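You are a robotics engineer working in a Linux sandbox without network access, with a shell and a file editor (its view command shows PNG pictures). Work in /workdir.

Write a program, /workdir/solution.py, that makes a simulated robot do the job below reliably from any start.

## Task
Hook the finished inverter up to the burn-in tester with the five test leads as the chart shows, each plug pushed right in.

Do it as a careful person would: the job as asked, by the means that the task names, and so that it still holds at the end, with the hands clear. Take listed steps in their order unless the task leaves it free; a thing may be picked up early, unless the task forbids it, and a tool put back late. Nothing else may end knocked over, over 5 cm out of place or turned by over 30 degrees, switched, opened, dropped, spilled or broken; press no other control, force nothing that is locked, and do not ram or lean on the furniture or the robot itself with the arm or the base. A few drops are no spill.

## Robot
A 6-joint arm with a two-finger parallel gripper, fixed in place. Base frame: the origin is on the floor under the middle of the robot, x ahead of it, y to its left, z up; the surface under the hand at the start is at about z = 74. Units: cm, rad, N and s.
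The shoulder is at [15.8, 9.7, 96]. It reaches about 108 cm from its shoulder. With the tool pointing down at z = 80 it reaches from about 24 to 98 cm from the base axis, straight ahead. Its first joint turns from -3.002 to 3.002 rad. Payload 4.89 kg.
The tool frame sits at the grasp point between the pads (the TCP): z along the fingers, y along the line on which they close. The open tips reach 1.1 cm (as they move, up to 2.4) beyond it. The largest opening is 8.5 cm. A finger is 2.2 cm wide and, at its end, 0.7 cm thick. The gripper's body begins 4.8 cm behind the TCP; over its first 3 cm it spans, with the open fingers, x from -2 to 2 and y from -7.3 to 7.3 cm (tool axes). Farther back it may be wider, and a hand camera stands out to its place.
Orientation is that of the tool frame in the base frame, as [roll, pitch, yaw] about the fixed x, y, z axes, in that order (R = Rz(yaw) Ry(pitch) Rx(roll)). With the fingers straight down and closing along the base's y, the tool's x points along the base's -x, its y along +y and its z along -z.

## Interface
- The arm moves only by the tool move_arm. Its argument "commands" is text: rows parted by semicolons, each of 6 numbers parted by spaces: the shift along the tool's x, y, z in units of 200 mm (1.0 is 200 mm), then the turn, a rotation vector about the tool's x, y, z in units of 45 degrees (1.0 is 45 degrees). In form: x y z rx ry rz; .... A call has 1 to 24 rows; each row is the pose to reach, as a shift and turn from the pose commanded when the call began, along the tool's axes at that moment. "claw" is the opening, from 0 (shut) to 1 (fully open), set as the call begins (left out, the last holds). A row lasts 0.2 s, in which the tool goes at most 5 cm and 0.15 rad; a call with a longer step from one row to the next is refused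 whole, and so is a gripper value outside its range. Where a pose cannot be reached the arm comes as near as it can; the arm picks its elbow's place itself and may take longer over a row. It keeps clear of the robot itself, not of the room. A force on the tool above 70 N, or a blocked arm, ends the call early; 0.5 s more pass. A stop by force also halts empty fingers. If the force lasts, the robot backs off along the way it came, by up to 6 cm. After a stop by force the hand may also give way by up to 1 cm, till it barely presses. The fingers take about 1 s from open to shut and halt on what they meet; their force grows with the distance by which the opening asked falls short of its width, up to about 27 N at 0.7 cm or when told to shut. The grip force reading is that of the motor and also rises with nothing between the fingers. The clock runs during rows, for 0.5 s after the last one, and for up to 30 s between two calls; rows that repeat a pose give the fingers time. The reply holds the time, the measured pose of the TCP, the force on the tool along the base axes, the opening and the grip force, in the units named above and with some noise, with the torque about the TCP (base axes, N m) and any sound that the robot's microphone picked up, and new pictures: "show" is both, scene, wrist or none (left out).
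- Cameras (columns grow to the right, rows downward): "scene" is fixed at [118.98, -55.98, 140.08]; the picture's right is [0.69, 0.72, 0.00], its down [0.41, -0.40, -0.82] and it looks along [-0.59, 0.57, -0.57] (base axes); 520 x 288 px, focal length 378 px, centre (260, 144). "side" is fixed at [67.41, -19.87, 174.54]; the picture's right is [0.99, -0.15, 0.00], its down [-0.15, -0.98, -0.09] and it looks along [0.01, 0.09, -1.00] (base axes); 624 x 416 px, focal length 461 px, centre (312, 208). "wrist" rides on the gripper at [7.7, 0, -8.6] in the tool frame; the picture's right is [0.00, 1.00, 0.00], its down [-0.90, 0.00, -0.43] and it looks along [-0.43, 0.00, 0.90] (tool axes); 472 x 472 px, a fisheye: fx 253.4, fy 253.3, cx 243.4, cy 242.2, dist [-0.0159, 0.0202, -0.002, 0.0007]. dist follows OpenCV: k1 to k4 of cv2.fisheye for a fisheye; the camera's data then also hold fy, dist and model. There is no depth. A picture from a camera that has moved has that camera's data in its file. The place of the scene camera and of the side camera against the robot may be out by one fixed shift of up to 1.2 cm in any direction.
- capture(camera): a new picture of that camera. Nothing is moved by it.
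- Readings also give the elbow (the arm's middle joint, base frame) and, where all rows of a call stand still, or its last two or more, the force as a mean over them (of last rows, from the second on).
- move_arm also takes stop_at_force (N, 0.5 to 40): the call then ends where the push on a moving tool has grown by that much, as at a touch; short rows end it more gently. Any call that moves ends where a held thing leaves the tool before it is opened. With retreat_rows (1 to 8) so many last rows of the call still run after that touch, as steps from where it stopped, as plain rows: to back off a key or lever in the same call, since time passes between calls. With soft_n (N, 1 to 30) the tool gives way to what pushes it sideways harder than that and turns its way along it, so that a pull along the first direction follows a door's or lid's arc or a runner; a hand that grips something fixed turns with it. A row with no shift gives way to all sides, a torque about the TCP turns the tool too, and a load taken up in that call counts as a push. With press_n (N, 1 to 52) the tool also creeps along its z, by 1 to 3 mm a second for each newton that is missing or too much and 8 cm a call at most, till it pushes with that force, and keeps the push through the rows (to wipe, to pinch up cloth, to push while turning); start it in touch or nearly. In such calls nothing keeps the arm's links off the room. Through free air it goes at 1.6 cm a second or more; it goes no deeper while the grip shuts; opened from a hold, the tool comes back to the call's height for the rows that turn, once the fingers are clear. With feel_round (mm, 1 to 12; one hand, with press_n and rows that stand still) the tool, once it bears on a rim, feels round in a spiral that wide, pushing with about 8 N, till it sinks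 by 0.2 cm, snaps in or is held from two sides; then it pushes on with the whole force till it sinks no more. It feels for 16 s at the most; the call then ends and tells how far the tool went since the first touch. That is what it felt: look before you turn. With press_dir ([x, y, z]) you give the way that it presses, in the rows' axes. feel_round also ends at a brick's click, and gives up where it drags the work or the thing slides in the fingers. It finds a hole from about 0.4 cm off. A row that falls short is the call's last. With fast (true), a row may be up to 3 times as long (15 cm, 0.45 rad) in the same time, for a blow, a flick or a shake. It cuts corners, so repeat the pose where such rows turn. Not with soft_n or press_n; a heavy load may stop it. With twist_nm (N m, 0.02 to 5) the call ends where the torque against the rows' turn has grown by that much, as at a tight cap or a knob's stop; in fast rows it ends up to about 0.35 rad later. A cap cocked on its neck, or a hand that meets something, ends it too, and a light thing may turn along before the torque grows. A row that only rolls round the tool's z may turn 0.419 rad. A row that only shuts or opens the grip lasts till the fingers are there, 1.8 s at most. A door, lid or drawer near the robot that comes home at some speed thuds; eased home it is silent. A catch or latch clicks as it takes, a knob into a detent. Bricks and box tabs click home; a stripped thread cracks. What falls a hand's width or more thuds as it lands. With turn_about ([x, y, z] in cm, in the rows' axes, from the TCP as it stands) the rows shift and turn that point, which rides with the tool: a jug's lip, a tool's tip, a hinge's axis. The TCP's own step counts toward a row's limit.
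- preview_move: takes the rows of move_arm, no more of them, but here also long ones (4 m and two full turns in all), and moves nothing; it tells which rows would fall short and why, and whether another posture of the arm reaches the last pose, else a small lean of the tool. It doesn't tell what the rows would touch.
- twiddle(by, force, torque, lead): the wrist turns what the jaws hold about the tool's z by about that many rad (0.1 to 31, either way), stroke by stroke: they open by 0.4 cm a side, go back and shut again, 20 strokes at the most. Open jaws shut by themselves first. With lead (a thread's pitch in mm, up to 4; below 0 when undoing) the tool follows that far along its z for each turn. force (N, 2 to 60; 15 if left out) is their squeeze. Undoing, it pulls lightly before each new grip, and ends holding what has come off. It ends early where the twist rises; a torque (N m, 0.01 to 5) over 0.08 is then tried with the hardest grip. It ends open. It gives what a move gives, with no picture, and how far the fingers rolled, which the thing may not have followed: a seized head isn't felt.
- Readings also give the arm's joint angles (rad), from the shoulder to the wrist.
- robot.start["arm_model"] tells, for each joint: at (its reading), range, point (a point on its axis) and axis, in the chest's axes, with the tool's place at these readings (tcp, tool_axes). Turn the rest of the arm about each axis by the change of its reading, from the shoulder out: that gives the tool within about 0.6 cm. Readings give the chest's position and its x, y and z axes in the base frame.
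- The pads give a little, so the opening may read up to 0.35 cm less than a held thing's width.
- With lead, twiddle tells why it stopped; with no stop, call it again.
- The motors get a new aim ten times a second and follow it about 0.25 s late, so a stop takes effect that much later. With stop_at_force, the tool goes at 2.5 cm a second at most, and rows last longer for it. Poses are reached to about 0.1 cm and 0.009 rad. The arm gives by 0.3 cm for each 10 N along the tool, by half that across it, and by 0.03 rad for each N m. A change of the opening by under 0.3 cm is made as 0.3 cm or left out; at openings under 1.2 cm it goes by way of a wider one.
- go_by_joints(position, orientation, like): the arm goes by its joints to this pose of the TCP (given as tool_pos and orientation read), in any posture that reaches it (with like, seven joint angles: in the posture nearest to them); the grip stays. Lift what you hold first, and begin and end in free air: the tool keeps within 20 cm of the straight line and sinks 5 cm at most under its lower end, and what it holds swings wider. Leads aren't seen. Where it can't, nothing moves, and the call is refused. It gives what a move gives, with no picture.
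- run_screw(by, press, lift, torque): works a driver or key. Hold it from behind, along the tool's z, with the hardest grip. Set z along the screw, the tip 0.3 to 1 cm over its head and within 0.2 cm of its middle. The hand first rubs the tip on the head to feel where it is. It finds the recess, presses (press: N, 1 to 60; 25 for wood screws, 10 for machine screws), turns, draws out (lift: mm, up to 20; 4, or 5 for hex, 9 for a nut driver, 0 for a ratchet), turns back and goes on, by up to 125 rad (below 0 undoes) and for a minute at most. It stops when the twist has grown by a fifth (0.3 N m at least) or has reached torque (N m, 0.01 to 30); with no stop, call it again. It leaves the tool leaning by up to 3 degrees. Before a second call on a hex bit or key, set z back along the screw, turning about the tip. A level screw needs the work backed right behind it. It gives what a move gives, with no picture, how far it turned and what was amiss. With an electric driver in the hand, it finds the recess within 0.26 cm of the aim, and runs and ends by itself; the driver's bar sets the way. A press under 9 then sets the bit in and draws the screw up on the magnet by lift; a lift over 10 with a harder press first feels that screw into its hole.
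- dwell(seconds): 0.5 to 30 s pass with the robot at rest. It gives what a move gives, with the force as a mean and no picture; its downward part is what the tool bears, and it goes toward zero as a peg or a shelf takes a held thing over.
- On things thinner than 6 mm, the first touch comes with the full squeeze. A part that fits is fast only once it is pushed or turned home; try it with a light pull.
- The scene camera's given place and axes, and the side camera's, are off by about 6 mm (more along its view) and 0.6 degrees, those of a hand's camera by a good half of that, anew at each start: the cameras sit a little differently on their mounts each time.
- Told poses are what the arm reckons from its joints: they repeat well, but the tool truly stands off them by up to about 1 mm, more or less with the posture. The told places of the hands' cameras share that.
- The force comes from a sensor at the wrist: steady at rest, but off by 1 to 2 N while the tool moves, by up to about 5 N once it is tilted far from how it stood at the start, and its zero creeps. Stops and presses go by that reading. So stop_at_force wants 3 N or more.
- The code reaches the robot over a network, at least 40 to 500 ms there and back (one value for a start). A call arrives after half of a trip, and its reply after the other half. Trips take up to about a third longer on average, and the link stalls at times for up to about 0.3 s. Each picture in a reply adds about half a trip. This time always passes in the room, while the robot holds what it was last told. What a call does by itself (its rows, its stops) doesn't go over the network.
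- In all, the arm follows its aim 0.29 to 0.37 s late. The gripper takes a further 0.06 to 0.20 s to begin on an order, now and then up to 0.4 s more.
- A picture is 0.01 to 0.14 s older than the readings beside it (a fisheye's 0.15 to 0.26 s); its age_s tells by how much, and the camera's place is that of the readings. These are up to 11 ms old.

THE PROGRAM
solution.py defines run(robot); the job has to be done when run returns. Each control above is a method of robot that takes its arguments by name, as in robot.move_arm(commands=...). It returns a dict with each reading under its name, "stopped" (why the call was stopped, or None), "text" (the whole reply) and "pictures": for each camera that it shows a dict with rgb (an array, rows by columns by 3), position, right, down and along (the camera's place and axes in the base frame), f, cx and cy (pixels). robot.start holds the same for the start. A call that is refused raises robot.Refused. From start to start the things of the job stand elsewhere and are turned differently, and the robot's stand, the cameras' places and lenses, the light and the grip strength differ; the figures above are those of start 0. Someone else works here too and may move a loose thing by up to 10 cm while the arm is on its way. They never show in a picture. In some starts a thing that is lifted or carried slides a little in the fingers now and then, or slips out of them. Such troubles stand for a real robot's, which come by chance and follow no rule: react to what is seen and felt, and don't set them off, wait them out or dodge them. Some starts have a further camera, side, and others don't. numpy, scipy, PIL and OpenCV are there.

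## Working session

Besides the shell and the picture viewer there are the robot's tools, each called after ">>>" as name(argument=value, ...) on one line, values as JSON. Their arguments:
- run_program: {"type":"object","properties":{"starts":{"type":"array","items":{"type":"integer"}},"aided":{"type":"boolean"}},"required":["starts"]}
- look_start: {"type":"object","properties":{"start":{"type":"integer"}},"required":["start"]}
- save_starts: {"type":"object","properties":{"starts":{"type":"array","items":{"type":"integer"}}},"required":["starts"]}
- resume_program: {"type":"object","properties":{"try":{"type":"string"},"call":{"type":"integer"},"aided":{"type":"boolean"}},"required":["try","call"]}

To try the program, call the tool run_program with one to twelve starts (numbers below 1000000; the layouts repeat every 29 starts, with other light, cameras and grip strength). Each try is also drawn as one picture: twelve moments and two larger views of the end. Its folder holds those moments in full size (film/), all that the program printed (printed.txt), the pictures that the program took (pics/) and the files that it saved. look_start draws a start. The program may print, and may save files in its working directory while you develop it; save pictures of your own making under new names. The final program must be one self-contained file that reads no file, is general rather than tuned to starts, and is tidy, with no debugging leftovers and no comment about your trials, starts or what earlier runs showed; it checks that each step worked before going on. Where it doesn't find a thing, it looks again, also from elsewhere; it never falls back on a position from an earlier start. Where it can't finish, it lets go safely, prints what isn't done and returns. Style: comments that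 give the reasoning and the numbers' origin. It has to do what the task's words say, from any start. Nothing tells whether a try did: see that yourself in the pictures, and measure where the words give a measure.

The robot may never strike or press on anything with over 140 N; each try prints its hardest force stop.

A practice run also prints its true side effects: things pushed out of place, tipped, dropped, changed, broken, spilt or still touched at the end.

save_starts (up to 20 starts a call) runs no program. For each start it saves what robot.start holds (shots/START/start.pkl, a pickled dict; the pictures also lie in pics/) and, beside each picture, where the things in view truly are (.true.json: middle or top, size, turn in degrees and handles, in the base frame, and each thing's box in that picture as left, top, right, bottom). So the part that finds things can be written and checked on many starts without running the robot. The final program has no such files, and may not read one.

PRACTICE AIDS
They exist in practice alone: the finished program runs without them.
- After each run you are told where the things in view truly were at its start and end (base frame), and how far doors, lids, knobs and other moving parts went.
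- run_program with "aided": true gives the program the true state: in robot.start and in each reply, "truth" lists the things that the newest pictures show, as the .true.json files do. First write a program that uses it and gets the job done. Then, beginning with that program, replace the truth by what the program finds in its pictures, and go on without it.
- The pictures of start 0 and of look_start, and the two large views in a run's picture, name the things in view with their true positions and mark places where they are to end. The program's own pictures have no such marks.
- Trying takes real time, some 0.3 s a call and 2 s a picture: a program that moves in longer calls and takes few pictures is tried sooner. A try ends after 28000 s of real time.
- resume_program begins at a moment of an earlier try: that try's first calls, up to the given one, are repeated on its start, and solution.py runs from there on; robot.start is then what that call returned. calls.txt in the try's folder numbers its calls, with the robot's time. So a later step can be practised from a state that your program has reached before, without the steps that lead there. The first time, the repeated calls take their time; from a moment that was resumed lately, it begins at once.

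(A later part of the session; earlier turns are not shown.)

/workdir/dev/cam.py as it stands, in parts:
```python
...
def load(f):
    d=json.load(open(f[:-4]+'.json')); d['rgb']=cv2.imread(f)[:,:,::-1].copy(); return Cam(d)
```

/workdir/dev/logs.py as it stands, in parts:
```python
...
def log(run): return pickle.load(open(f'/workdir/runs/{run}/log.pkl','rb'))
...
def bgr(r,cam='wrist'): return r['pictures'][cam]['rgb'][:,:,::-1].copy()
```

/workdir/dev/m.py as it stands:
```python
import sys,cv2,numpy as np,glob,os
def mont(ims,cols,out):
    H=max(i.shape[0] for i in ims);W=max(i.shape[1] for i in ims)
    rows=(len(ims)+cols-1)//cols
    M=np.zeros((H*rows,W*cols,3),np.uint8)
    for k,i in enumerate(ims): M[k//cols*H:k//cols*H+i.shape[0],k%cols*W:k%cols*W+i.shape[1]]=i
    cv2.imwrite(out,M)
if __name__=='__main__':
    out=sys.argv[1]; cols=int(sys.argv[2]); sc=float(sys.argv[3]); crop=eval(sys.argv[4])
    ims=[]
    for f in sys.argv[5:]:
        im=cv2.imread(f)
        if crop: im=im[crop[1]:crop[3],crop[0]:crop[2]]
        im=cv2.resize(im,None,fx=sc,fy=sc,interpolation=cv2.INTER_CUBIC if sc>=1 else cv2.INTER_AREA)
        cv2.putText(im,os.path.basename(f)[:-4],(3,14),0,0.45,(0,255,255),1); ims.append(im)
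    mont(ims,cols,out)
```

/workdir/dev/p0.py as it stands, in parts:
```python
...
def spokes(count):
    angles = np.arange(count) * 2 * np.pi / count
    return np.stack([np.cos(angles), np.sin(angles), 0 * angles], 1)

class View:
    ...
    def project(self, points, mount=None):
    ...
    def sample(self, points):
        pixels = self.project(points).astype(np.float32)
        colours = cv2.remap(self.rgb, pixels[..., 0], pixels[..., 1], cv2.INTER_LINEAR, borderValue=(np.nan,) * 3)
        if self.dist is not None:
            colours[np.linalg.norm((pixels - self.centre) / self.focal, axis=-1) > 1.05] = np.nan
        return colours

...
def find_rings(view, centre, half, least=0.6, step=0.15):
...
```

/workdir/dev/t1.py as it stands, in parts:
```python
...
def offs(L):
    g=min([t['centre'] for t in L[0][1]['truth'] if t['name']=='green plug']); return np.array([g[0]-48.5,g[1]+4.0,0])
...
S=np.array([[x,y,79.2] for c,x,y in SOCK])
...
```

```bash
cd /workdir; ls; ls dev; cat dev/lib1.py; cat dev/p0.py; cat dev/logs.py dev/t1.py
```

```text
dev
pics
runs
shots
solution.py
start0
view
cam.py
lib0.py
lib1.py
logs.py
m.py
mont.py
p0.py
t1.py
import numpy as np, pickle, math, cv2, json
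from scipy.spatial.transform import Rotation as Rot
DOWN=np.diag([-1.,1,-1])
def ori(yaw=0,tilt=0):
    return Rot.from_euler('z',yaw,degrees=True).as_matrix()@Rot.from_euler('y',-tilt,degrees=True).as_matrix()@DOWN
class Arm:
    def __init__(s,robot):
        s.r=robot; s.log=[]; s.pc=None; s.take(robot.start)
    def take(s,rep,tag=''):
        s.rep=rep; s.p=np.array(rep['tool_pos'],float); s.R=Rot.from_euler('xyz',rep['orientation']).as_matrix()
        if s.pc is None or rep['stopped'] or np.linalg.norm(s.pc-s.p)>0.2 or Rot.from_matrix(s.Rc.T@s.R).magnitude()>0.015: s.pc,s.Rc=s.p.copy(),s.R.copy()
        s.log.append((tag,rep))
        print(len(s.log)-1,tag,'t',rep['time'],rep['tool_pos'],rep['orientation'],'F',rep['ft_force'],'gap',rep['finger_gap'],rep['gripper_force'],rep.get('heard',''),(rep['stopped'] or '')[:70])
        return rep
    def send(s,rows,tag='',**kw):
        r=rows[-1]; s.pc=s.pc+s.Rc@r[:3]*20; s.Rc=s.Rc@Rot.from_rotvec(r[3:]*np.pi/4).as_matrix()
        return s.take(s.r.move_arm(commands=';'.join(' '.join('%.5f'%v for v in r) for r in rows),**kw),tag)
    def rows(s,p,R,step=4.5):
        d=s.Rc.T@(np.array(p,float)-s.pc); rv=Rot.from_matrix(s.Rc.T@R).as_rotvec()
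        n=max(1,math.ceil(max(np.linalg.norm(d)/step,np.linalg.norm(rv)/0.14)))
        return [np.r_[d*k/n/20,rv*k/n/(np.pi/4)] for k in range(1,n+1)]
    def go(s,p,R=None,step=4.5,hold=0,tag='',**kw):
        R=s.Rc if R is None else R
        rows=s.rows(p,R,step)
        while len(rows)+hold>24:
            s.send(rows[:20]); rows=s.rows(p,R,step)
        return s.send(rows+[rows[-1]]*hold,tag,**kw)
    def save(s):
        pickle.dump(s.log,open('log.pkl','wb'))
import math
import cv2
import numpy as np
from scipy import ndimage
from scipy.optimize import least_squares, linear_sum_assignment
from scipy.spatial.transform import Rotation

UP = np.array([0.0, 0.0, 1.0])
RING_R = 1.15
PLUG_R = 0.65
PANEL_Z = 79.2

def unit(v):
    return np.asarray(v, float) / np.linalg.norm(v)

def spokes(count):
    angles = np.arange(count) * 2 * np.pi / count
    return np.stack([np.cos(angles), np.sin(angles), 0 * angles], 1)

class View:
    def __init__(self, picture, mount=None):
        self.rgb = picture["rgb"].astype(np.float32)
        self.told_place = np.array(picture["position"], float)
        self.told_axes = Rotation.from_matrix([picture["right"], picture["down"], picture["along"]]).as_matrix()
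        self.focal = np.array([picture["f"], picture.get("fy", picture["f"])])
        self.centre = np.array([picture["cx"], picture["cy"]])
        self.dist = picture.get("dist")
        self.mount = np.zeros(6) if mount is None else mount

    def pose(self, mount=None):
        mount = self.mount if mount is None else mount
        return (self.told_place + mount[:3] @ self.told_axes,
                Rotation.from_rotvec(mount[3:]).as_matrix() @ self.told_axes)

    def project(self, points, mount=None):
        place, axes = self.pose(mount)
        local = (np.asarray(points, float) - place) @ axes.T
        off_axis = np.maximum(np.hypot(local[..., 0], local[..., 1]), 1e-9)
        if self.dist is None:
            radius = off_axis / np.maximum(local[..., 2], 1e-3)
        else:
            angle = np.minimum(np.arctan2(off_axis, local[..., 2]), 1.6)
            radius = angle * np.polyval([*self.dist[::-1], 1.0], angle ** 2)
        return local[..., :2] * (radius / off_axis)[..., None] * self.focal + self.centre

    def sample(self, points):
        pixels = self.project(points).astype(np.float32)
        colours = cv2.remap(self.rgb, pixels[..., 0], pixels[..., 1], cv2.INTER_LINEAR, borderValue=(np.nan,) * 3)
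        if self.dist is not None:
            colours[np.linalg.norm((pixels - self.centre) / self.focal, axis=-1) > 1.05] = np.nan
        return colours

def grid(centre, half_x, half_y, step, ex=(1, 0, 0), ey=(0, 1, 0)):
    across, up = np.meshgrid(np.arange(-half_x, half_x, step), np.arange(half_y, -half_y, -step))
    return np.asarray(centre, float) + across[..., None] * np.asarray(ex) + up[..., None] * np.asarray(ey)

def shifted(image, offset, step):
    warp = np.float32([[1, 0, -offset[0] / step], [0, 1, offset[1] / step]])
    return cv2.warpAffine(image, warp, image.shape[1::-1], borderValue=(np.nan,) * 3)

def peaks(score, least, size):
    rows, cols = np.nonzero((score >= least) & (score == ndimage.maximum_filter(score, size)))
    return sorted(zip(rows, cols), key=lambda at: -score[at])

def whiteness(colours):
    return np.log(colours.min(-1) + 8)

def fit_circle(view, centre, radius, edge_strength, reach=0.4):
    ways = spokes(48)
    radii = radius + np.arange(-reach - 0.1, reach + 0.11, 0.025)
    centre = np.array(centre, float)
    for _ in range(2):
        colours = view.sample(centre + ways[:, None] * radii[:, None])
        slope = ndimage.gaussian_filter1d(colours, 2.0, axis=1, order=1)
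        strength = np.nan_to_num(edge_strength(colours, slope))[:, 4:-4]
        best = strength.argmax(1)
        weight = np.minimum(strength.max(1) / max(np.percentile(strength.max(1), 70), 1e-6), 1).clip(0)
        rim = centre + ways * radii[4:-4][best, None]
        size = radius
        for scale in (0.2, 0.12, 0.08, 0.05, 0.05):
            out = (rim - centre)[:, :2]
            span = np.linalg.norm(out, axis=1)
            miss = span - size
            w = weight / (1 + (miss / scale) ** 2) ** 2
            A = np.c_[out / span[:, None], np.ones(len(rim))]
            d = np.linalg.solve(A.T @ (A * w[:, None]) + np.diag([0.3, 0.3, 2]), A.T @ (w * miss) + [0, 0, 2 * (radius - size)])
            centre[:2] += d[:2]
            size += d[2]
    return centre, float(np.mean((np.abs(miss) < 0.09) & (weight > 0.3))), size

def ring_edge(colours, slope):
    return slope.sum(-1)

def find_rings(view, centre, half, least=0.6, step=0.15):
    points = grid(centre, half, half, step)
    white = whiteness(view.sample(points))
    score = np.mean([np.nan_to_num(np.clip((shifted(white, way * (RING_R + 0.3), step) - shifted(white, way * (RING_R - 0.3), step)) / 0.3, -1, 1)) for way in spokes(16)], 0)
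    score = cv2.GaussianBlur(score, (0, 0), 1.0)
    rings = []
    for at in peaks(score, least, 15):
        place, share, size = fit_circle(view, points[at], RING_R, ring_edge)
        inner = np.nanmedian(view.sample(place + spokes(24)[None] * 0.75)[0], 0)
        outer = np.nanmedian(view.sample(place + spokes(24)[None] * 1.5)[0], 0)
        rings.append((place, share, size, score[at], inner, outer))
    return rings
import pickle,numpy as np,cv2,sys
from m import mont
def log(run): return pickle.load(open(f'/workdir/runs/{run}/log.pkl','rb'))
def pics(run,pref,cam='wrist'):
    return [(t,r) for t,r in log(run) if t.startswith(pref) and cam in r.get('pictures',{})]
def bgr(r,cam='wrist'): return r['pictures'][cam]['rgb'][:,:,::-1].copy()
from p0 import *
from logs import *
import time
np.set_printoptions(precision=2,suppress=True,linewidth=200)
def offs(L):
    g=min([t['centre'] for t in L[0][1]['truth'] if t['name']=='green plug']); return np.array([g[0]-48.5,g[1]+4.0,0])
SOCK=[('red',47.9,3.6),('black',52.1,3.6),('brown',56.3,3.6),('blue',60.5,3.6),('green',64.7,3.6),('green',74.5,3.6),('blue',79.85,3.6),('brown',85.2,3.6),('black',90.55,3.6),('red',74.5,9.8),('black',79.85,9.8),('red',85.2,9.8)]
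S=np.array([[x,y,79.2] for c,x,y in SOCK])
if __name__=='__main__':
  for s in [2,9]:
    L=log(f'005_start{s}'); O=offs(L)
    for t,r in L:
        if t in('S1','S2','S5'):
            v=View(r['pictures']['wrist']); t0=time.time()
            R=find_rings(v,O+[69,5,79.2],35,0.5)
            print(s,t,len(R),'%.2f s'%(time.time()-t0))
            for p,sh,sz,sc,i,o in R:
                d=np.linalg.norm(S+O-p,axis=1); k=d.argmin()
                if d[k]>1.2 or t=='S2': print('   ',SOCK[k][0] if d[k]<1.2 else 'FALSE',(p-O-S[k])[:2] if d[k]<1.2 else (p-O)[:2],'%.2f %.2f %.2f'%(sh,sz,sc),i/o,o.round())
```

```bash
cd /workdir; cat solution.py | sed -n 1,260p
```

```text
import numpy as np, pickle, math, cv2, json
from scipy.spatial.transform import Rotation as Rot
DOWN=np.diag([-1.,1,-1])
def ori(yaw=0,tilt=0):
    return Rot.from_euler('z',yaw,degrees=True).as_matrix()@Rot.from_euler('y',-tilt,degrees=True).as_matrix()@DOWN
class Arm:
    def __init__(s,robot):
        s.r=robot; s.log=[]; s.pc=None; s.take(robot.start)
    def take(s,rep,tag=''):
        s.rep=rep; s.p=np.array(rep['tool_pos'],float); s.R=Rot.from_euler('xyz',rep['orientation']).as_matrix()
        if s.pc is None or rep['stopped'] or np.linalg.norm(s.pc-s.p)>0.2 or Rot.from_matrix(s.Rc.T@s.R).magnitude()>0.015: s.pc,s.Rc=s.p.copy(),s.R.copy()
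        s.log.append((tag,rep))
        print(len(s.log)-1,tag,'t',rep['time'],rep['tool_pos'],rep['orientation'],'F',rep['ft_force'],'gap',rep['finger_gap'],rep['gripper_force'],rep.get('heard',''),(rep['stopped'] or '')[:70])
        return rep
    def send(s,rows,tag='',**kw):
        r=rows[-1]; s.pc=s.pc+s.Rc@r[:3]*20; s.Rc=s.Rc@Rot.from_rotvec(r[3:]*np.pi/4).as_matrix()
        return s.take(s.r.move_arm(commands=';'.join(' '.join('%.5f'%v for v in r) for r in rows),**kw),tag)
    def rows(s,p,R,step=4.5):
        d=s.Rc.T@(np.array(p,float)-s.pc); rv=Rot.from_matrix(s.Rc.T@R).as_rotvec()
        n=max(1,math.ceil(max(np.linalg.norm(d)/step,np.linalg.norm(rv)/0.14)))
        return [np.r_[d*k/n/20,rv*k/n/(np.pi/4)] for k in range(1,n+1)]
    def go(s,p,R=None,step=4.5,hold=0,tag='',**kw):
        R=s.Rc if R is None else R
        rows=s.rows(p,R,step)
        while len(rows)+hold>24:
            s.send(rows[:20]); rows=s.rows(p,R,step)
        return s.send(rows+[rows[-1]]*hold,tag,**kw)
    def save(s):
        pickle.dump(s.log,open('log.pkl','wb'))
def run(robot):
    a=Arm(robot)
    try:
        T=robot.start['truth']
        g=min([t['centre'] for t in T if t['name']=='green plug'])
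        O=np.array([g[0]-48.5,g[1]+4.0,0])
        rack={'red':(48.5,-14.8),'black':(45.9,-12.1),'brown':(48.5,-9.4),'blue':(45.9,-6.7),'green':(48.5,-4.0)}
        inv={'red':(47.7,3.6),'black':(51.95,3.6),'brown':(56.2,3.6),'blue':(60.45,3.6),'green':(64.7,3.6)}
        tes={'red':(74.5,9.8),'black':(79.9,9.8),'brown':(85.3,3.6),'blue':(79.9,3.6),'green':(74.5,3.6)}
        def at(xy,z,R,**kw):
            return a.go(np.array([xy[0],xy[1],z])+O-R[:,2]*1.0,R,**kw)
        def tell(col):
            for t in a.rep['truth']:
                if t['name']==col+' plug': print('     ',t['name'],t['centre'],t['yaw'],t['tilt'],'in tool',np.round(a.R.T@(np.array(t['centre'])-a.p),2))
                elif 'plug' not in t['name'] and 'lead' not in t['name']: print('     ',t['name'],np.round(t['centre']-O,2),t.get('yaw'))
        a.go([a.p[0],a.p[1],max(a.p[2],108)])
        a.go(O+[66,-5,106],ori(0,0),hold=1,show='both',tag='S1'); tell('')
        a.go(O+[66,-4,102],ori(-90,-25),hold=1,show='wrist',tag='S2'); tell('')
        a.go(O+[56,-6,92],ori(-70,0),hold=1,show='wrist',tag='S3'); tell('')
        a.go(O+[66,-2,94],ori(0,20),hold=1,show='wrist',tag='S4'); tell('')
        a.go(O+[82,0,92],ori(70,20),hold=1,show='wrist',tag='S5'); tell('')
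        for col in ['green','blue','brown','black','red']:
            for end in (['I','T'] if col in('brown',) else ['T','I']):
                src=rack[col] if end=='I' else (138-rack[col][0],rack[col][1])
                dst=inv[col] if end=='I' else tes[col]
                tilt=0 if end=='I' else 20
                yaw=-70 if end=='I' else (65 if col not in('red','black') else 35)
                R=ori(0,tilt); R2=ori(yaw,tilt)
                print('=====',col,end)
                at(src,87,R,claw=0.35,hold=1,show='wrist',tag='pre '+col+' '+end); tell(col)
                at(src,82.5,R)
                at(src,78.2,R,stop_at_force=6)
                a.go(a.pc,claw=0)
                at(src,86.5,R,hold=1,show='wrist',tag='lifted '+col+' '+end); tell(col)
                at(dst,86.5,R2,hold=1,show='wrist',tag='hover '+col+' '+end); tell(col)
                if a.rep['finger_gap']<0.8:
                    print('LOST'); a.go(a.pc+[0,0,8],show='both',hold=2,claw=0.35,tag='lost'); tell(col)
                    if 'side' in robot.start['pictures']: robot.capture(camera='side')
                    continue
                at(dst,83.8,R2)
                at(dst,82.2,R2,stop_at_force=4)
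                d=R2.T@np.array([0,0,-1.])
                a.send([np.zeros(6)]*10,press_n=30,feel_round=4,press_dir=list(map(float,d)))
                print('     went',a.rep.get('the tool went since the first touch'))
                a.go(a.pc,claw=0.33)
                a.go(a.pc+[0,0,6],R2,hold=1,show='wrist',tag='after '+col+' '+end); tell(col)
        a.go(np.array([68,2,98])+O,ori(0,0),hold=2,show='both',claw=1,tag='final')
    finally:
        a.save()
```

```bash
cd /workdir/dev; python3 - <<'E'
from logs import *
L=log('005_start2')
ims=[bgr(r) for t,r in L if t in('S1','S2','S3','S4','S5','final')]
mont(ims,3,'/workdir/view/a.png')
print(L[0][1].keys())
print(L[0][1]['pictures']['wrist'].keys())
print(L[5][1]['text'])
E
```

```text
dict_keys(['stopped', 'text', 'time', 'tool_pos', 'orientation', 'ft_force', 'ft_torque', 'finger_gap', 'gripper_force', 'joint angles', 'elbow', 'chest position', 'chest axes', 'truth', 'pictures', 'arm_model'])
dict_keys(['position', 'right', 'down', 'along', 'f', 'cx', 'cy', 'fy', 'dist', 'model', 'age_s', 'rgb'])
time: 12.4
tool_pos: [76.0, 7.99, 94.0]
orientation: [-3.14, 0.353, -3.138]
ft_force: [-0.5, -0.8, -0.2]
ft_torque: [0.08, -0.06, 0.03]
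finger_gap: 8.53
gripper_force: 0.1
joint angles: [-0.087, 0.443, 0.0, 1.695, 2.491, 1.541, -0.086]
elbow: [24.2, -0.9, 134.38]
joints allow a turn about the tool's z of: [3.142, -2.967]
chest position: [-0.01, -0.01, 96.01]
chest axes: [[1.0, 0.0, 0.0], [0.0, 1.0, 0.0], [0.0, 0.0, 1.0]]
```

View /workdir/view/a.png

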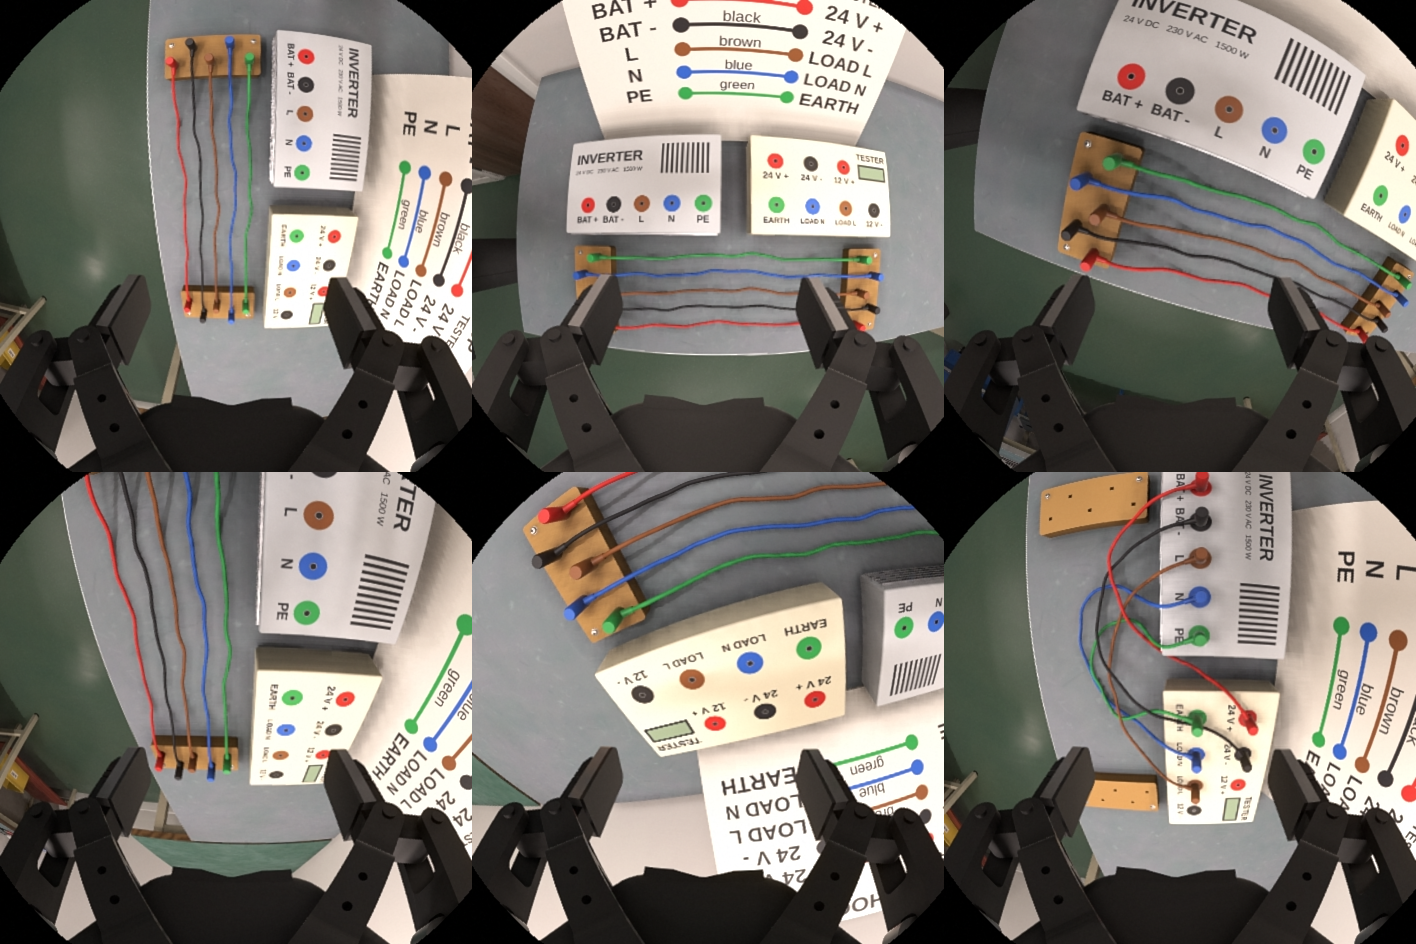

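View /workdir/start0/pics/000_scene.png

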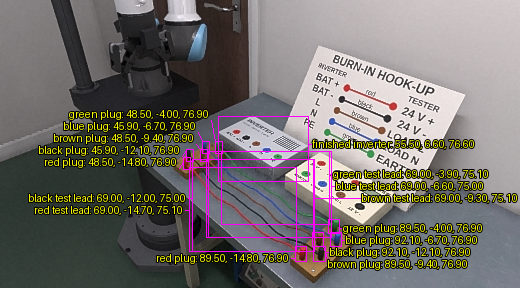

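```bash
cd /workdir/dev; cat > t2.py <<'E'
from t1 import *
def adjust(views,obs,pts):
    # obs: list of (view idx, point idx, pixel)
    n=len(pts)
    def unpack(x): return x[:6],np.c_[x[7:].reshape(n,2),np.full(n,x[6])]
    def res(x):
        m,P=unpack(x)
        r=[]
        for i,v in enumerate(views):
            ks=[k for j,k,_ in obs if j==i]; px=np.array([p for j,_,p in obs if j==i])
            if ks: r.append(((v.project(P[ks],m)-px)/0.3).ravel())
        return np.concatenate(r+[m[:3]/0.35,m[3:]/0.007])
    x=least_squares(res,np.r_[np.zeros(6),79.2,pts[:,:2].ravel()],loss='soft_l1',x_scale=np.r_[np.ones(3),np.full(3,.02),np.ones(2*n+1)])
    return *unpack(x.x),res(x.x)[:-6]*0.3
MOUNT={}
for s in [2,4,9,14,23,26]:
    L=log(f'005_start{s}'); O=offs(L)
    views=[View(r['pictures']['wrist']) for t,r in L if t in('S1','S2','S3','S4','S5')]
    z=79.2
    for it in range(2):
        obs=[]
        for i,v in enumerate(views):
            for p,sh,sz,sc,_,_ in find_rings(v,O+[69,5,z],28,0.85):
                d=np.linalg.norm(S+O-p,axis=1); k=d.argmin()
                if d[k]<1.3 and sh>0.85: obs.append((i,k,v.project(p)))
        m,P,r=adjust(views,obs,S+O)
        for v in views: v.mount=m
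        z=P[0,2]
    MOUNT[s]=m
    e=P-S-O
    print(s,len(obs),'mount',m[:3],np.degrees(m[3:]),'rms px %.2f max %.2f'%(r.std(),abs(r).max()),'mean err',e.mean(0),'spread',e.std(0))
pickle.dump(MOUNT,open('mounts.pkl','wb'))
print((P-O-e.mean(0))[:,:2].T)
E
python3 t2.py
```

```text
2 48 mount [0.23 0.32 0.7 ] [ 0.26 -0.37  0.4 ] rms px 0.11 max 0.43 mean err [ 0.02 -0.03  0.02] spread [0.02 0.01 0.  ]
4 48 mount [-0.06  0.2  -0.17] [-0.35 -0.32  0.29] rms px 0.24 max 0.62 mean err [ 0.04 -0.09  0.19] spread [0.08 0.02 0.  ]
9 49 mount [ 0.14  0.03 -0.62] [ 0.2  -0.05 -0.1 ] rms px 0.13 max 0.33 mean err [-0.03 -0.04  0.09] spread [0.03 0.04 0.  ]
14 49 mount [0.41 0.13 0.07] [ 0.05  0.12 -0.27] rms px 0.10 max 0.30 mean err [-0.06  0.01  0.01] spread [0.02 0.01 0.  ]
23 50 mount [-0.17  0.1  -0.22] [-0.12 -0.2  -0.06] rms px 0.11 max 0.33 mean err [ 0.08 -0.05  0.2 ] spread [0.02 0.01 0.  ]
26 49 mount [0.14 0.08 0.38] [-0.03  0.06  0.24] rms px 0.12 max 0.31 mean err [ 0.05 -0.02  0.05] spread [0.03 0.01 0.  ]
[[47.87 52.07 56.28 60.49 64.7  74.52 79.83 85.25 90.55 74.53 79.83 85.24]
 [ 3.58  3.58  3.6   3.6   3.6   3.6   3.6   3.6   3.6   9.81  9.81  9.82]]
```

```bash
cd /workdir/dev; python3 - <<'E'
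from logs import *
ims=[]
for s in [2,4,9,14,23,26]:
    L=log(f'005_start{s}')
    for tag in ['pre green I','pre brown T','hover blue I','hover black T']:
        r=[r for t,r in L if t==tag][0]
        ims.append(bgr(r)[60:400,70:410])
mont(ims[:12],4,'/workdir/view/a.png')
mont(ims[12:],4,'/workdir/view/b.png')
print([t['name'] for t in L[2][1]['truth']])
E
```

```text
['red test lead', 'red plug', 'red plug', 'black test lead', 'black plug', 'black plug', 'brown test lead', 'brown plug', 'brown plug', 'blue test lead', 'blue plug', 'blue plug', 'green test lead', 'green plug', 'green plug', 'finished inverter']
```

View /workdir/view/a.png

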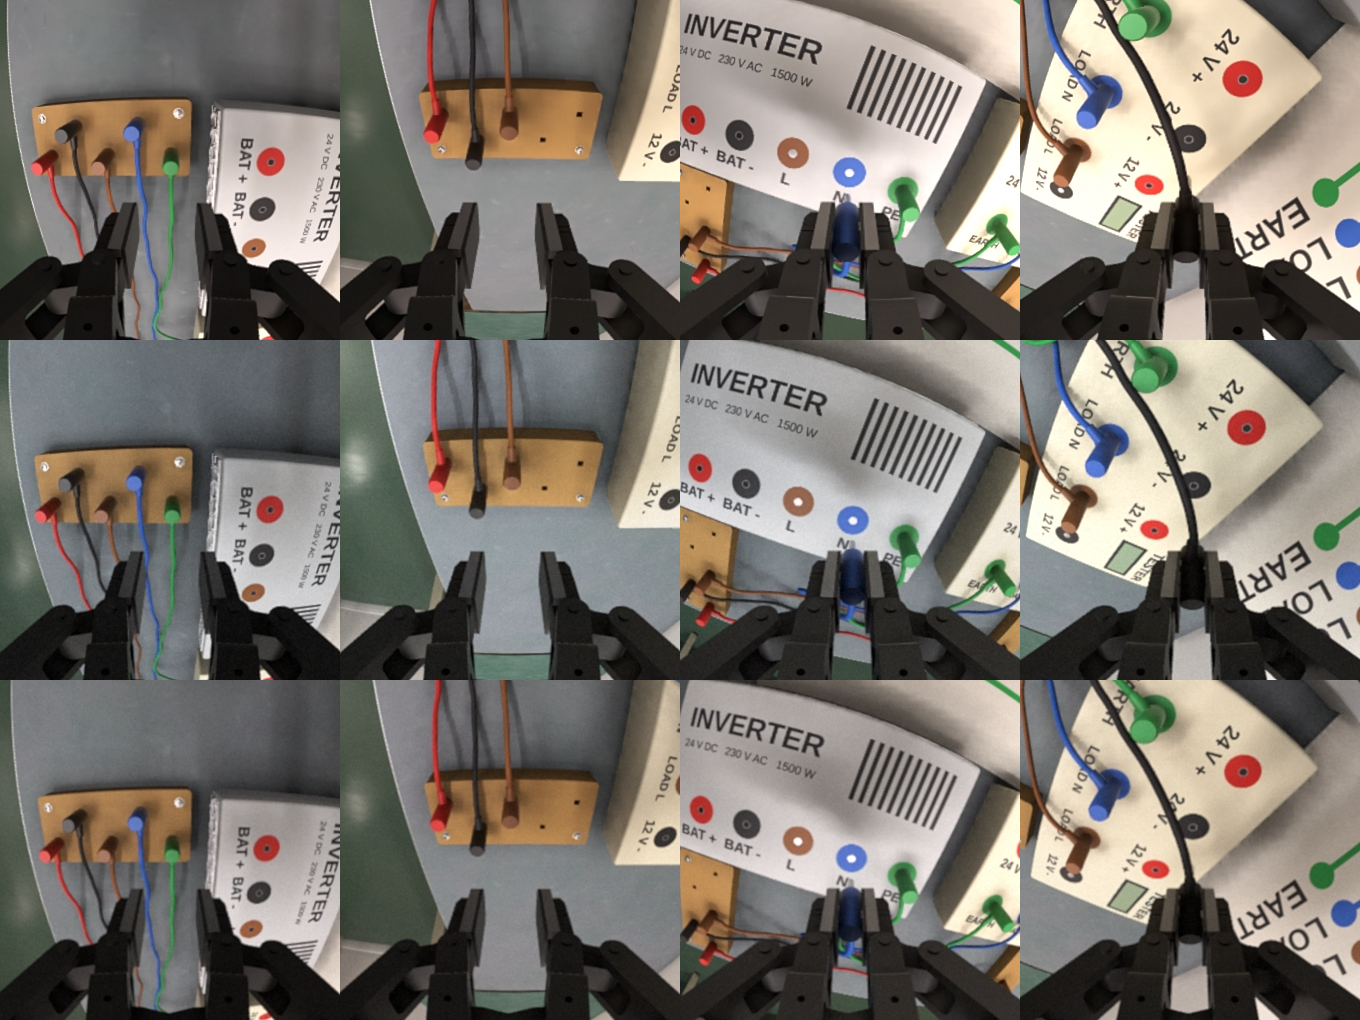

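```bash
cd /workdir/dev; cat > t3.py <<'E'
from t1 import *
M=pickle.load(open('mounts.pkl','rb'))
cols=['red','black','brown','blue','green']
for s in [2,4,9,14,23,26]:
    L=log(f'005_start{s}'); O=offs(L)
    r=[r for t,r in L if t=='S1'][0]
    pc=r['pictures']['wrist']
    print(s,pc['f'],pc['cx'],pc['cy'],pc['rgb'].shape, 'cam in tool',Rotation.from_euler('xyz',r['orientation']).as_matrix().T@(np.array(pc['position'])-r['tool_pos']))
    out={c:[] for c in cols+['wood','bench','white']}
    for t,r in L:
        if t in('S1','S3','S5'):
            v=View(r['pictures']['wrist'],M[s])
            for th in L[0][1]['truth']:
                if 'plug' in th['name']:
                    p=np.array(th['centre'])
                    if (t=='S3' and p[0]-O[0]>69) or (t=='S5' and p[0]-O[0]<69): continue
                    out[th['name'].split()[0]].append(np.nanmedian(v.sample((p+[0,0,2.5]+spokes(8)*0.3)[None])[0],0))
            if t=='S1':
                out['wood'].append(v.sample((O+[44.8,-9.4,76.1])[None,None])[0,0]); out['bench'].append(v.sample((O+[60,-2.,74])[None,None])[0,0]);out['white'].append(v.sample((O+[56,6,79.2])[None,None])[0,0])
                ring={c:np.nanmedian(v.sample((S[i]+O+spokes(8)*0.75)[None])[0],0) for i,c in enumerate(cols)}
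    if s in (2,4,23):
      for c in out: print('  ',c,[tuple(int(x) for x in a) for a in out[c]],ring.get(c,np.zeros(0)).astype(int))
E
python3 t3.py
cat > t4.py <<'E'
from t1 import *
def adjust(views,obs,pts,free):
    n=len(pts)
    def unpack(x): return x[:9],np.c_[x[10:].reshape(n,2),np.full(n,x[9])]
    def res(x):
        m,P=unpack(x)
        r=[]
        for i,v in enumerate(views):
            ks=[k for j,k,_ in obs if j==i]; px=np.array([p for j,_,p in obs if j==i])
            q=(v.project(P[ks],m[:6])-v.centre)*(1+m[6])+v.centre+m[7:9]
            if ks: r.append(((q-px)/0.15).ravel())
        return np.concatenate(r+[m[:3]/0.35,m[3:6]/0.007,m[6:]/free])
    x=least_squares(res,np.r_[np.zeros(9),79.2,pts[:,:2].ravel()],loss='soft_l1',x_scale=np.r_[np.ones(3),np.full(4,.02),np.ones(2*n+3)])
    return *unpack(x.x),res(x.x)[:-9]*0.15
for s in [2,4,9,14,23,26]:
    L=log(f'005_start{s}'); O=offs(L)
    M=pickle.load(open('mounts.pkl','rb'))
    views=[View(r['pictures']['wrist'],M[s]) for t,r in L if t in('S1','S2','S3','S4','S5')]
    obs=[]
    for i,v in enumerate(views):
        for p,sh,sz,sc,_,_ in find_rings(v,O+[69,5,79.2],28,0.85):
            d=np.linalg.norm(S+O-p,axis=1); k=d.argmin()
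            if d[k]<1.3 and sh>0.85: obs.append((i,k,v.project(p)))
    for free in ([1e-5,1e-3,1e-3],[0.01,1e-3,1e-3],[0.01,2,2]):
        m,P,r=adjust(views,obs,S+O,np.array(free)); e=P-S-O
        print(s,'f%% %.2f'%(m[6]*100),m[7:],'rms px %.2f'%(r.std()),'mean err',e.mean(0),'spread',e.std(0)[:2])
E
python3 t4.py
```

```text
2 253.4 243.4 242.2 (472, 472, 3) cam in tool [ 7.68 -0.06 -8.68]
   red [(245, 94, 86), (239, 95, 81), (239, 85, 81), (254, 88, 82)] [226  57  51]
   black [(83, 75, 69), (92, 86, 84), (78, 71, 69), (91, 83, 82)] [59 54 54]
   brown [(168, 109, 79), (202, 133, 90), (159, 106, 81), (188, 123, 88)] [155  92  60]
   blue [(85, 111, 188), (117, 146, 221), (66, 91, 164), (101, 137, 232)] [ 77 114 206]
   green [(89, 170, 94), (135, 209, 123), (74, 143, 81), (97, 193, 107)] [ 90 190 101]
   wood [(187, 136, 83)] []
   bench [(110, 110, 110)] []
   white [(231, 218, 213)] []
4 253.4 243.4 242.2 (472, 472, 3) cam in tool [ 7.67 -0.05 -8.67]
   red [(222, 88, 84), (203, 85, 71), (206, 75, 74), (197, 66, 60)] [203  56  52]
   black [(75, 70, 68), (76, 76, 75), (70, 67, 68), (64, 61, 59)] [52 51 52]
   brown [(151, 105, 78), (158, 111, 74), (143, 102, 84), (158, 108, 79)] [138  87  56]
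   blue [(73, 109, 192), (90, 114, 176), (72, 106, 185), (83, 111, 194)] [ 66 107 200]
   green [(77, 164, 94), (103, 164, 99), (79, 159, 97), (84, 169, 99)] [ 77 174  96]
   wood [(174, 133, 82)] []
   bench [(94, 101, 105)] []
   white [(198, 197, 198)] []
9 253.4 243.4 242.2 (472, 472, 3) cam in tool [ 7.66 -0.03 -8.65]
14 253.4 243.4 242.2 (472, 472, 3) cam in tool [ 7.68 -0.03 -8.68]
23 253.4 243.4 242.2 (472, 472, 3) cam in tool [ 7.67 -0.03 -8.67]
   red [(213, 88, 80), (192, 68, 57), (216, 83, 80), (219, 78, 73)] [195  53  48]
   black [(73, 70, 64), (63, 64, 62), (76, 75, 73), (72, 71, 70)] [49 49 48]
   brown [(146, 103, 74), (148, 101, 67), (152, 111, 87), (157, 108, 76)] [129  82  53]
   blue [(75, 107, 179), (82, 112, 176), (74, 106, 183), (77, 119, 203)] [ 62 104 188]
   green [(78, 160, 88), (92, 165, 92), (81, 161, 95), (73, 171, 92)] [ 73 173  92]
   wood [(165, 129, 77)] []
   bench [(93, 102, 101)] []
   white [(194, 197, 192)] []
26 253.4 243.4 242.2 (472, 472, 3) cam in tool [ 7.65 -0.04 -8.67]
2 f% 0.00 [-0.  0.] rms px 0.11 mean err [ 0.02 -0.03  0.02] spread [0.02 0.01]
2 f% 0.09 [-0.  0.] rms px 0.11 mean err [ 0.02 -0.03  0.01] spread [0.02 0.01]
2 f% 0.17 [-1.91  0.9 ] rms px 0.10 mean err [ 0.03 -0.02 -0.  ] spread [0.02 0.01]
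4 f% -0.00 [-0.  0.] rms px 0.26 mean err [ 0.03 -0.1   0.22] spread [0.07 0.02]
4 f% -0.46 [ 0. -0.] rms px 0.24 mean err [ 0.03 -0.1   0.24] spread [0.09 0.02]
4 f% -0.51 [ 0.6  -0.54] rms px 0.24 mean err [ 0.03 -0.1   0.25] spread [0.09 0.02]
9 f% 0.00 [0. 0.] rms px 0.13 mean err [-0.03 -0.04  0.08] spread [0.03 0.04]
9 f% 0.39 [0. 0.] rms px 0.12 mean err [-0.03 -0.04  0.07] spread [0.03 0.05]
9 f% 0.31 [2.03 0.23] rms px 0.11 mean err [-0.04 -0.05  0.1 ] spread [0.03 0.05]
14 f% 0.00 [ 0. -0.] rms px 0.10 mean err [-0.06  0.01  0.01] spread [0.02 0.01]
14 f% 0.17 [ 0. -0.] rms px 0.10 mean err [-0.06  0.01  0.  ] spread [0.03 0.01]
14 f% 0.08 [ 1.95 -0.81] rms px 0.08 mean err [-0.06  0.    0.02] spread [0.03 0.01]
23 f% -0.00 [-0.  0.] rms px 0.11 mean err [ 0.08 -0.05  0.2 ] spread [0.02 0.01]
23 f% -0.16 [0. 0.] rms px 0.11 mean err [ 0.09 -0.05  0.21] spread [0.03 0.01]
23 f% -0.15 [0.18 0.34] rms px 0.10 mean err [ 0.09 -0.05  0.22] spread [0.03 0.01]
26 f% -0.00 [0. 0.] rms px 0.12 mean err [ 0.05 -0.01  0.05] spread [0.03 0.01]
26 f% -0.10 [0. 0.] rms px 0.12 mean err [ 0.05 -0.02  0.05] spread [0.03 0.02]
26 f% -0.13 [0.5  0.23] rms px 0.12 mean err [ 0.05 -0.02  0.06] spread [0.03 0.02]
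```

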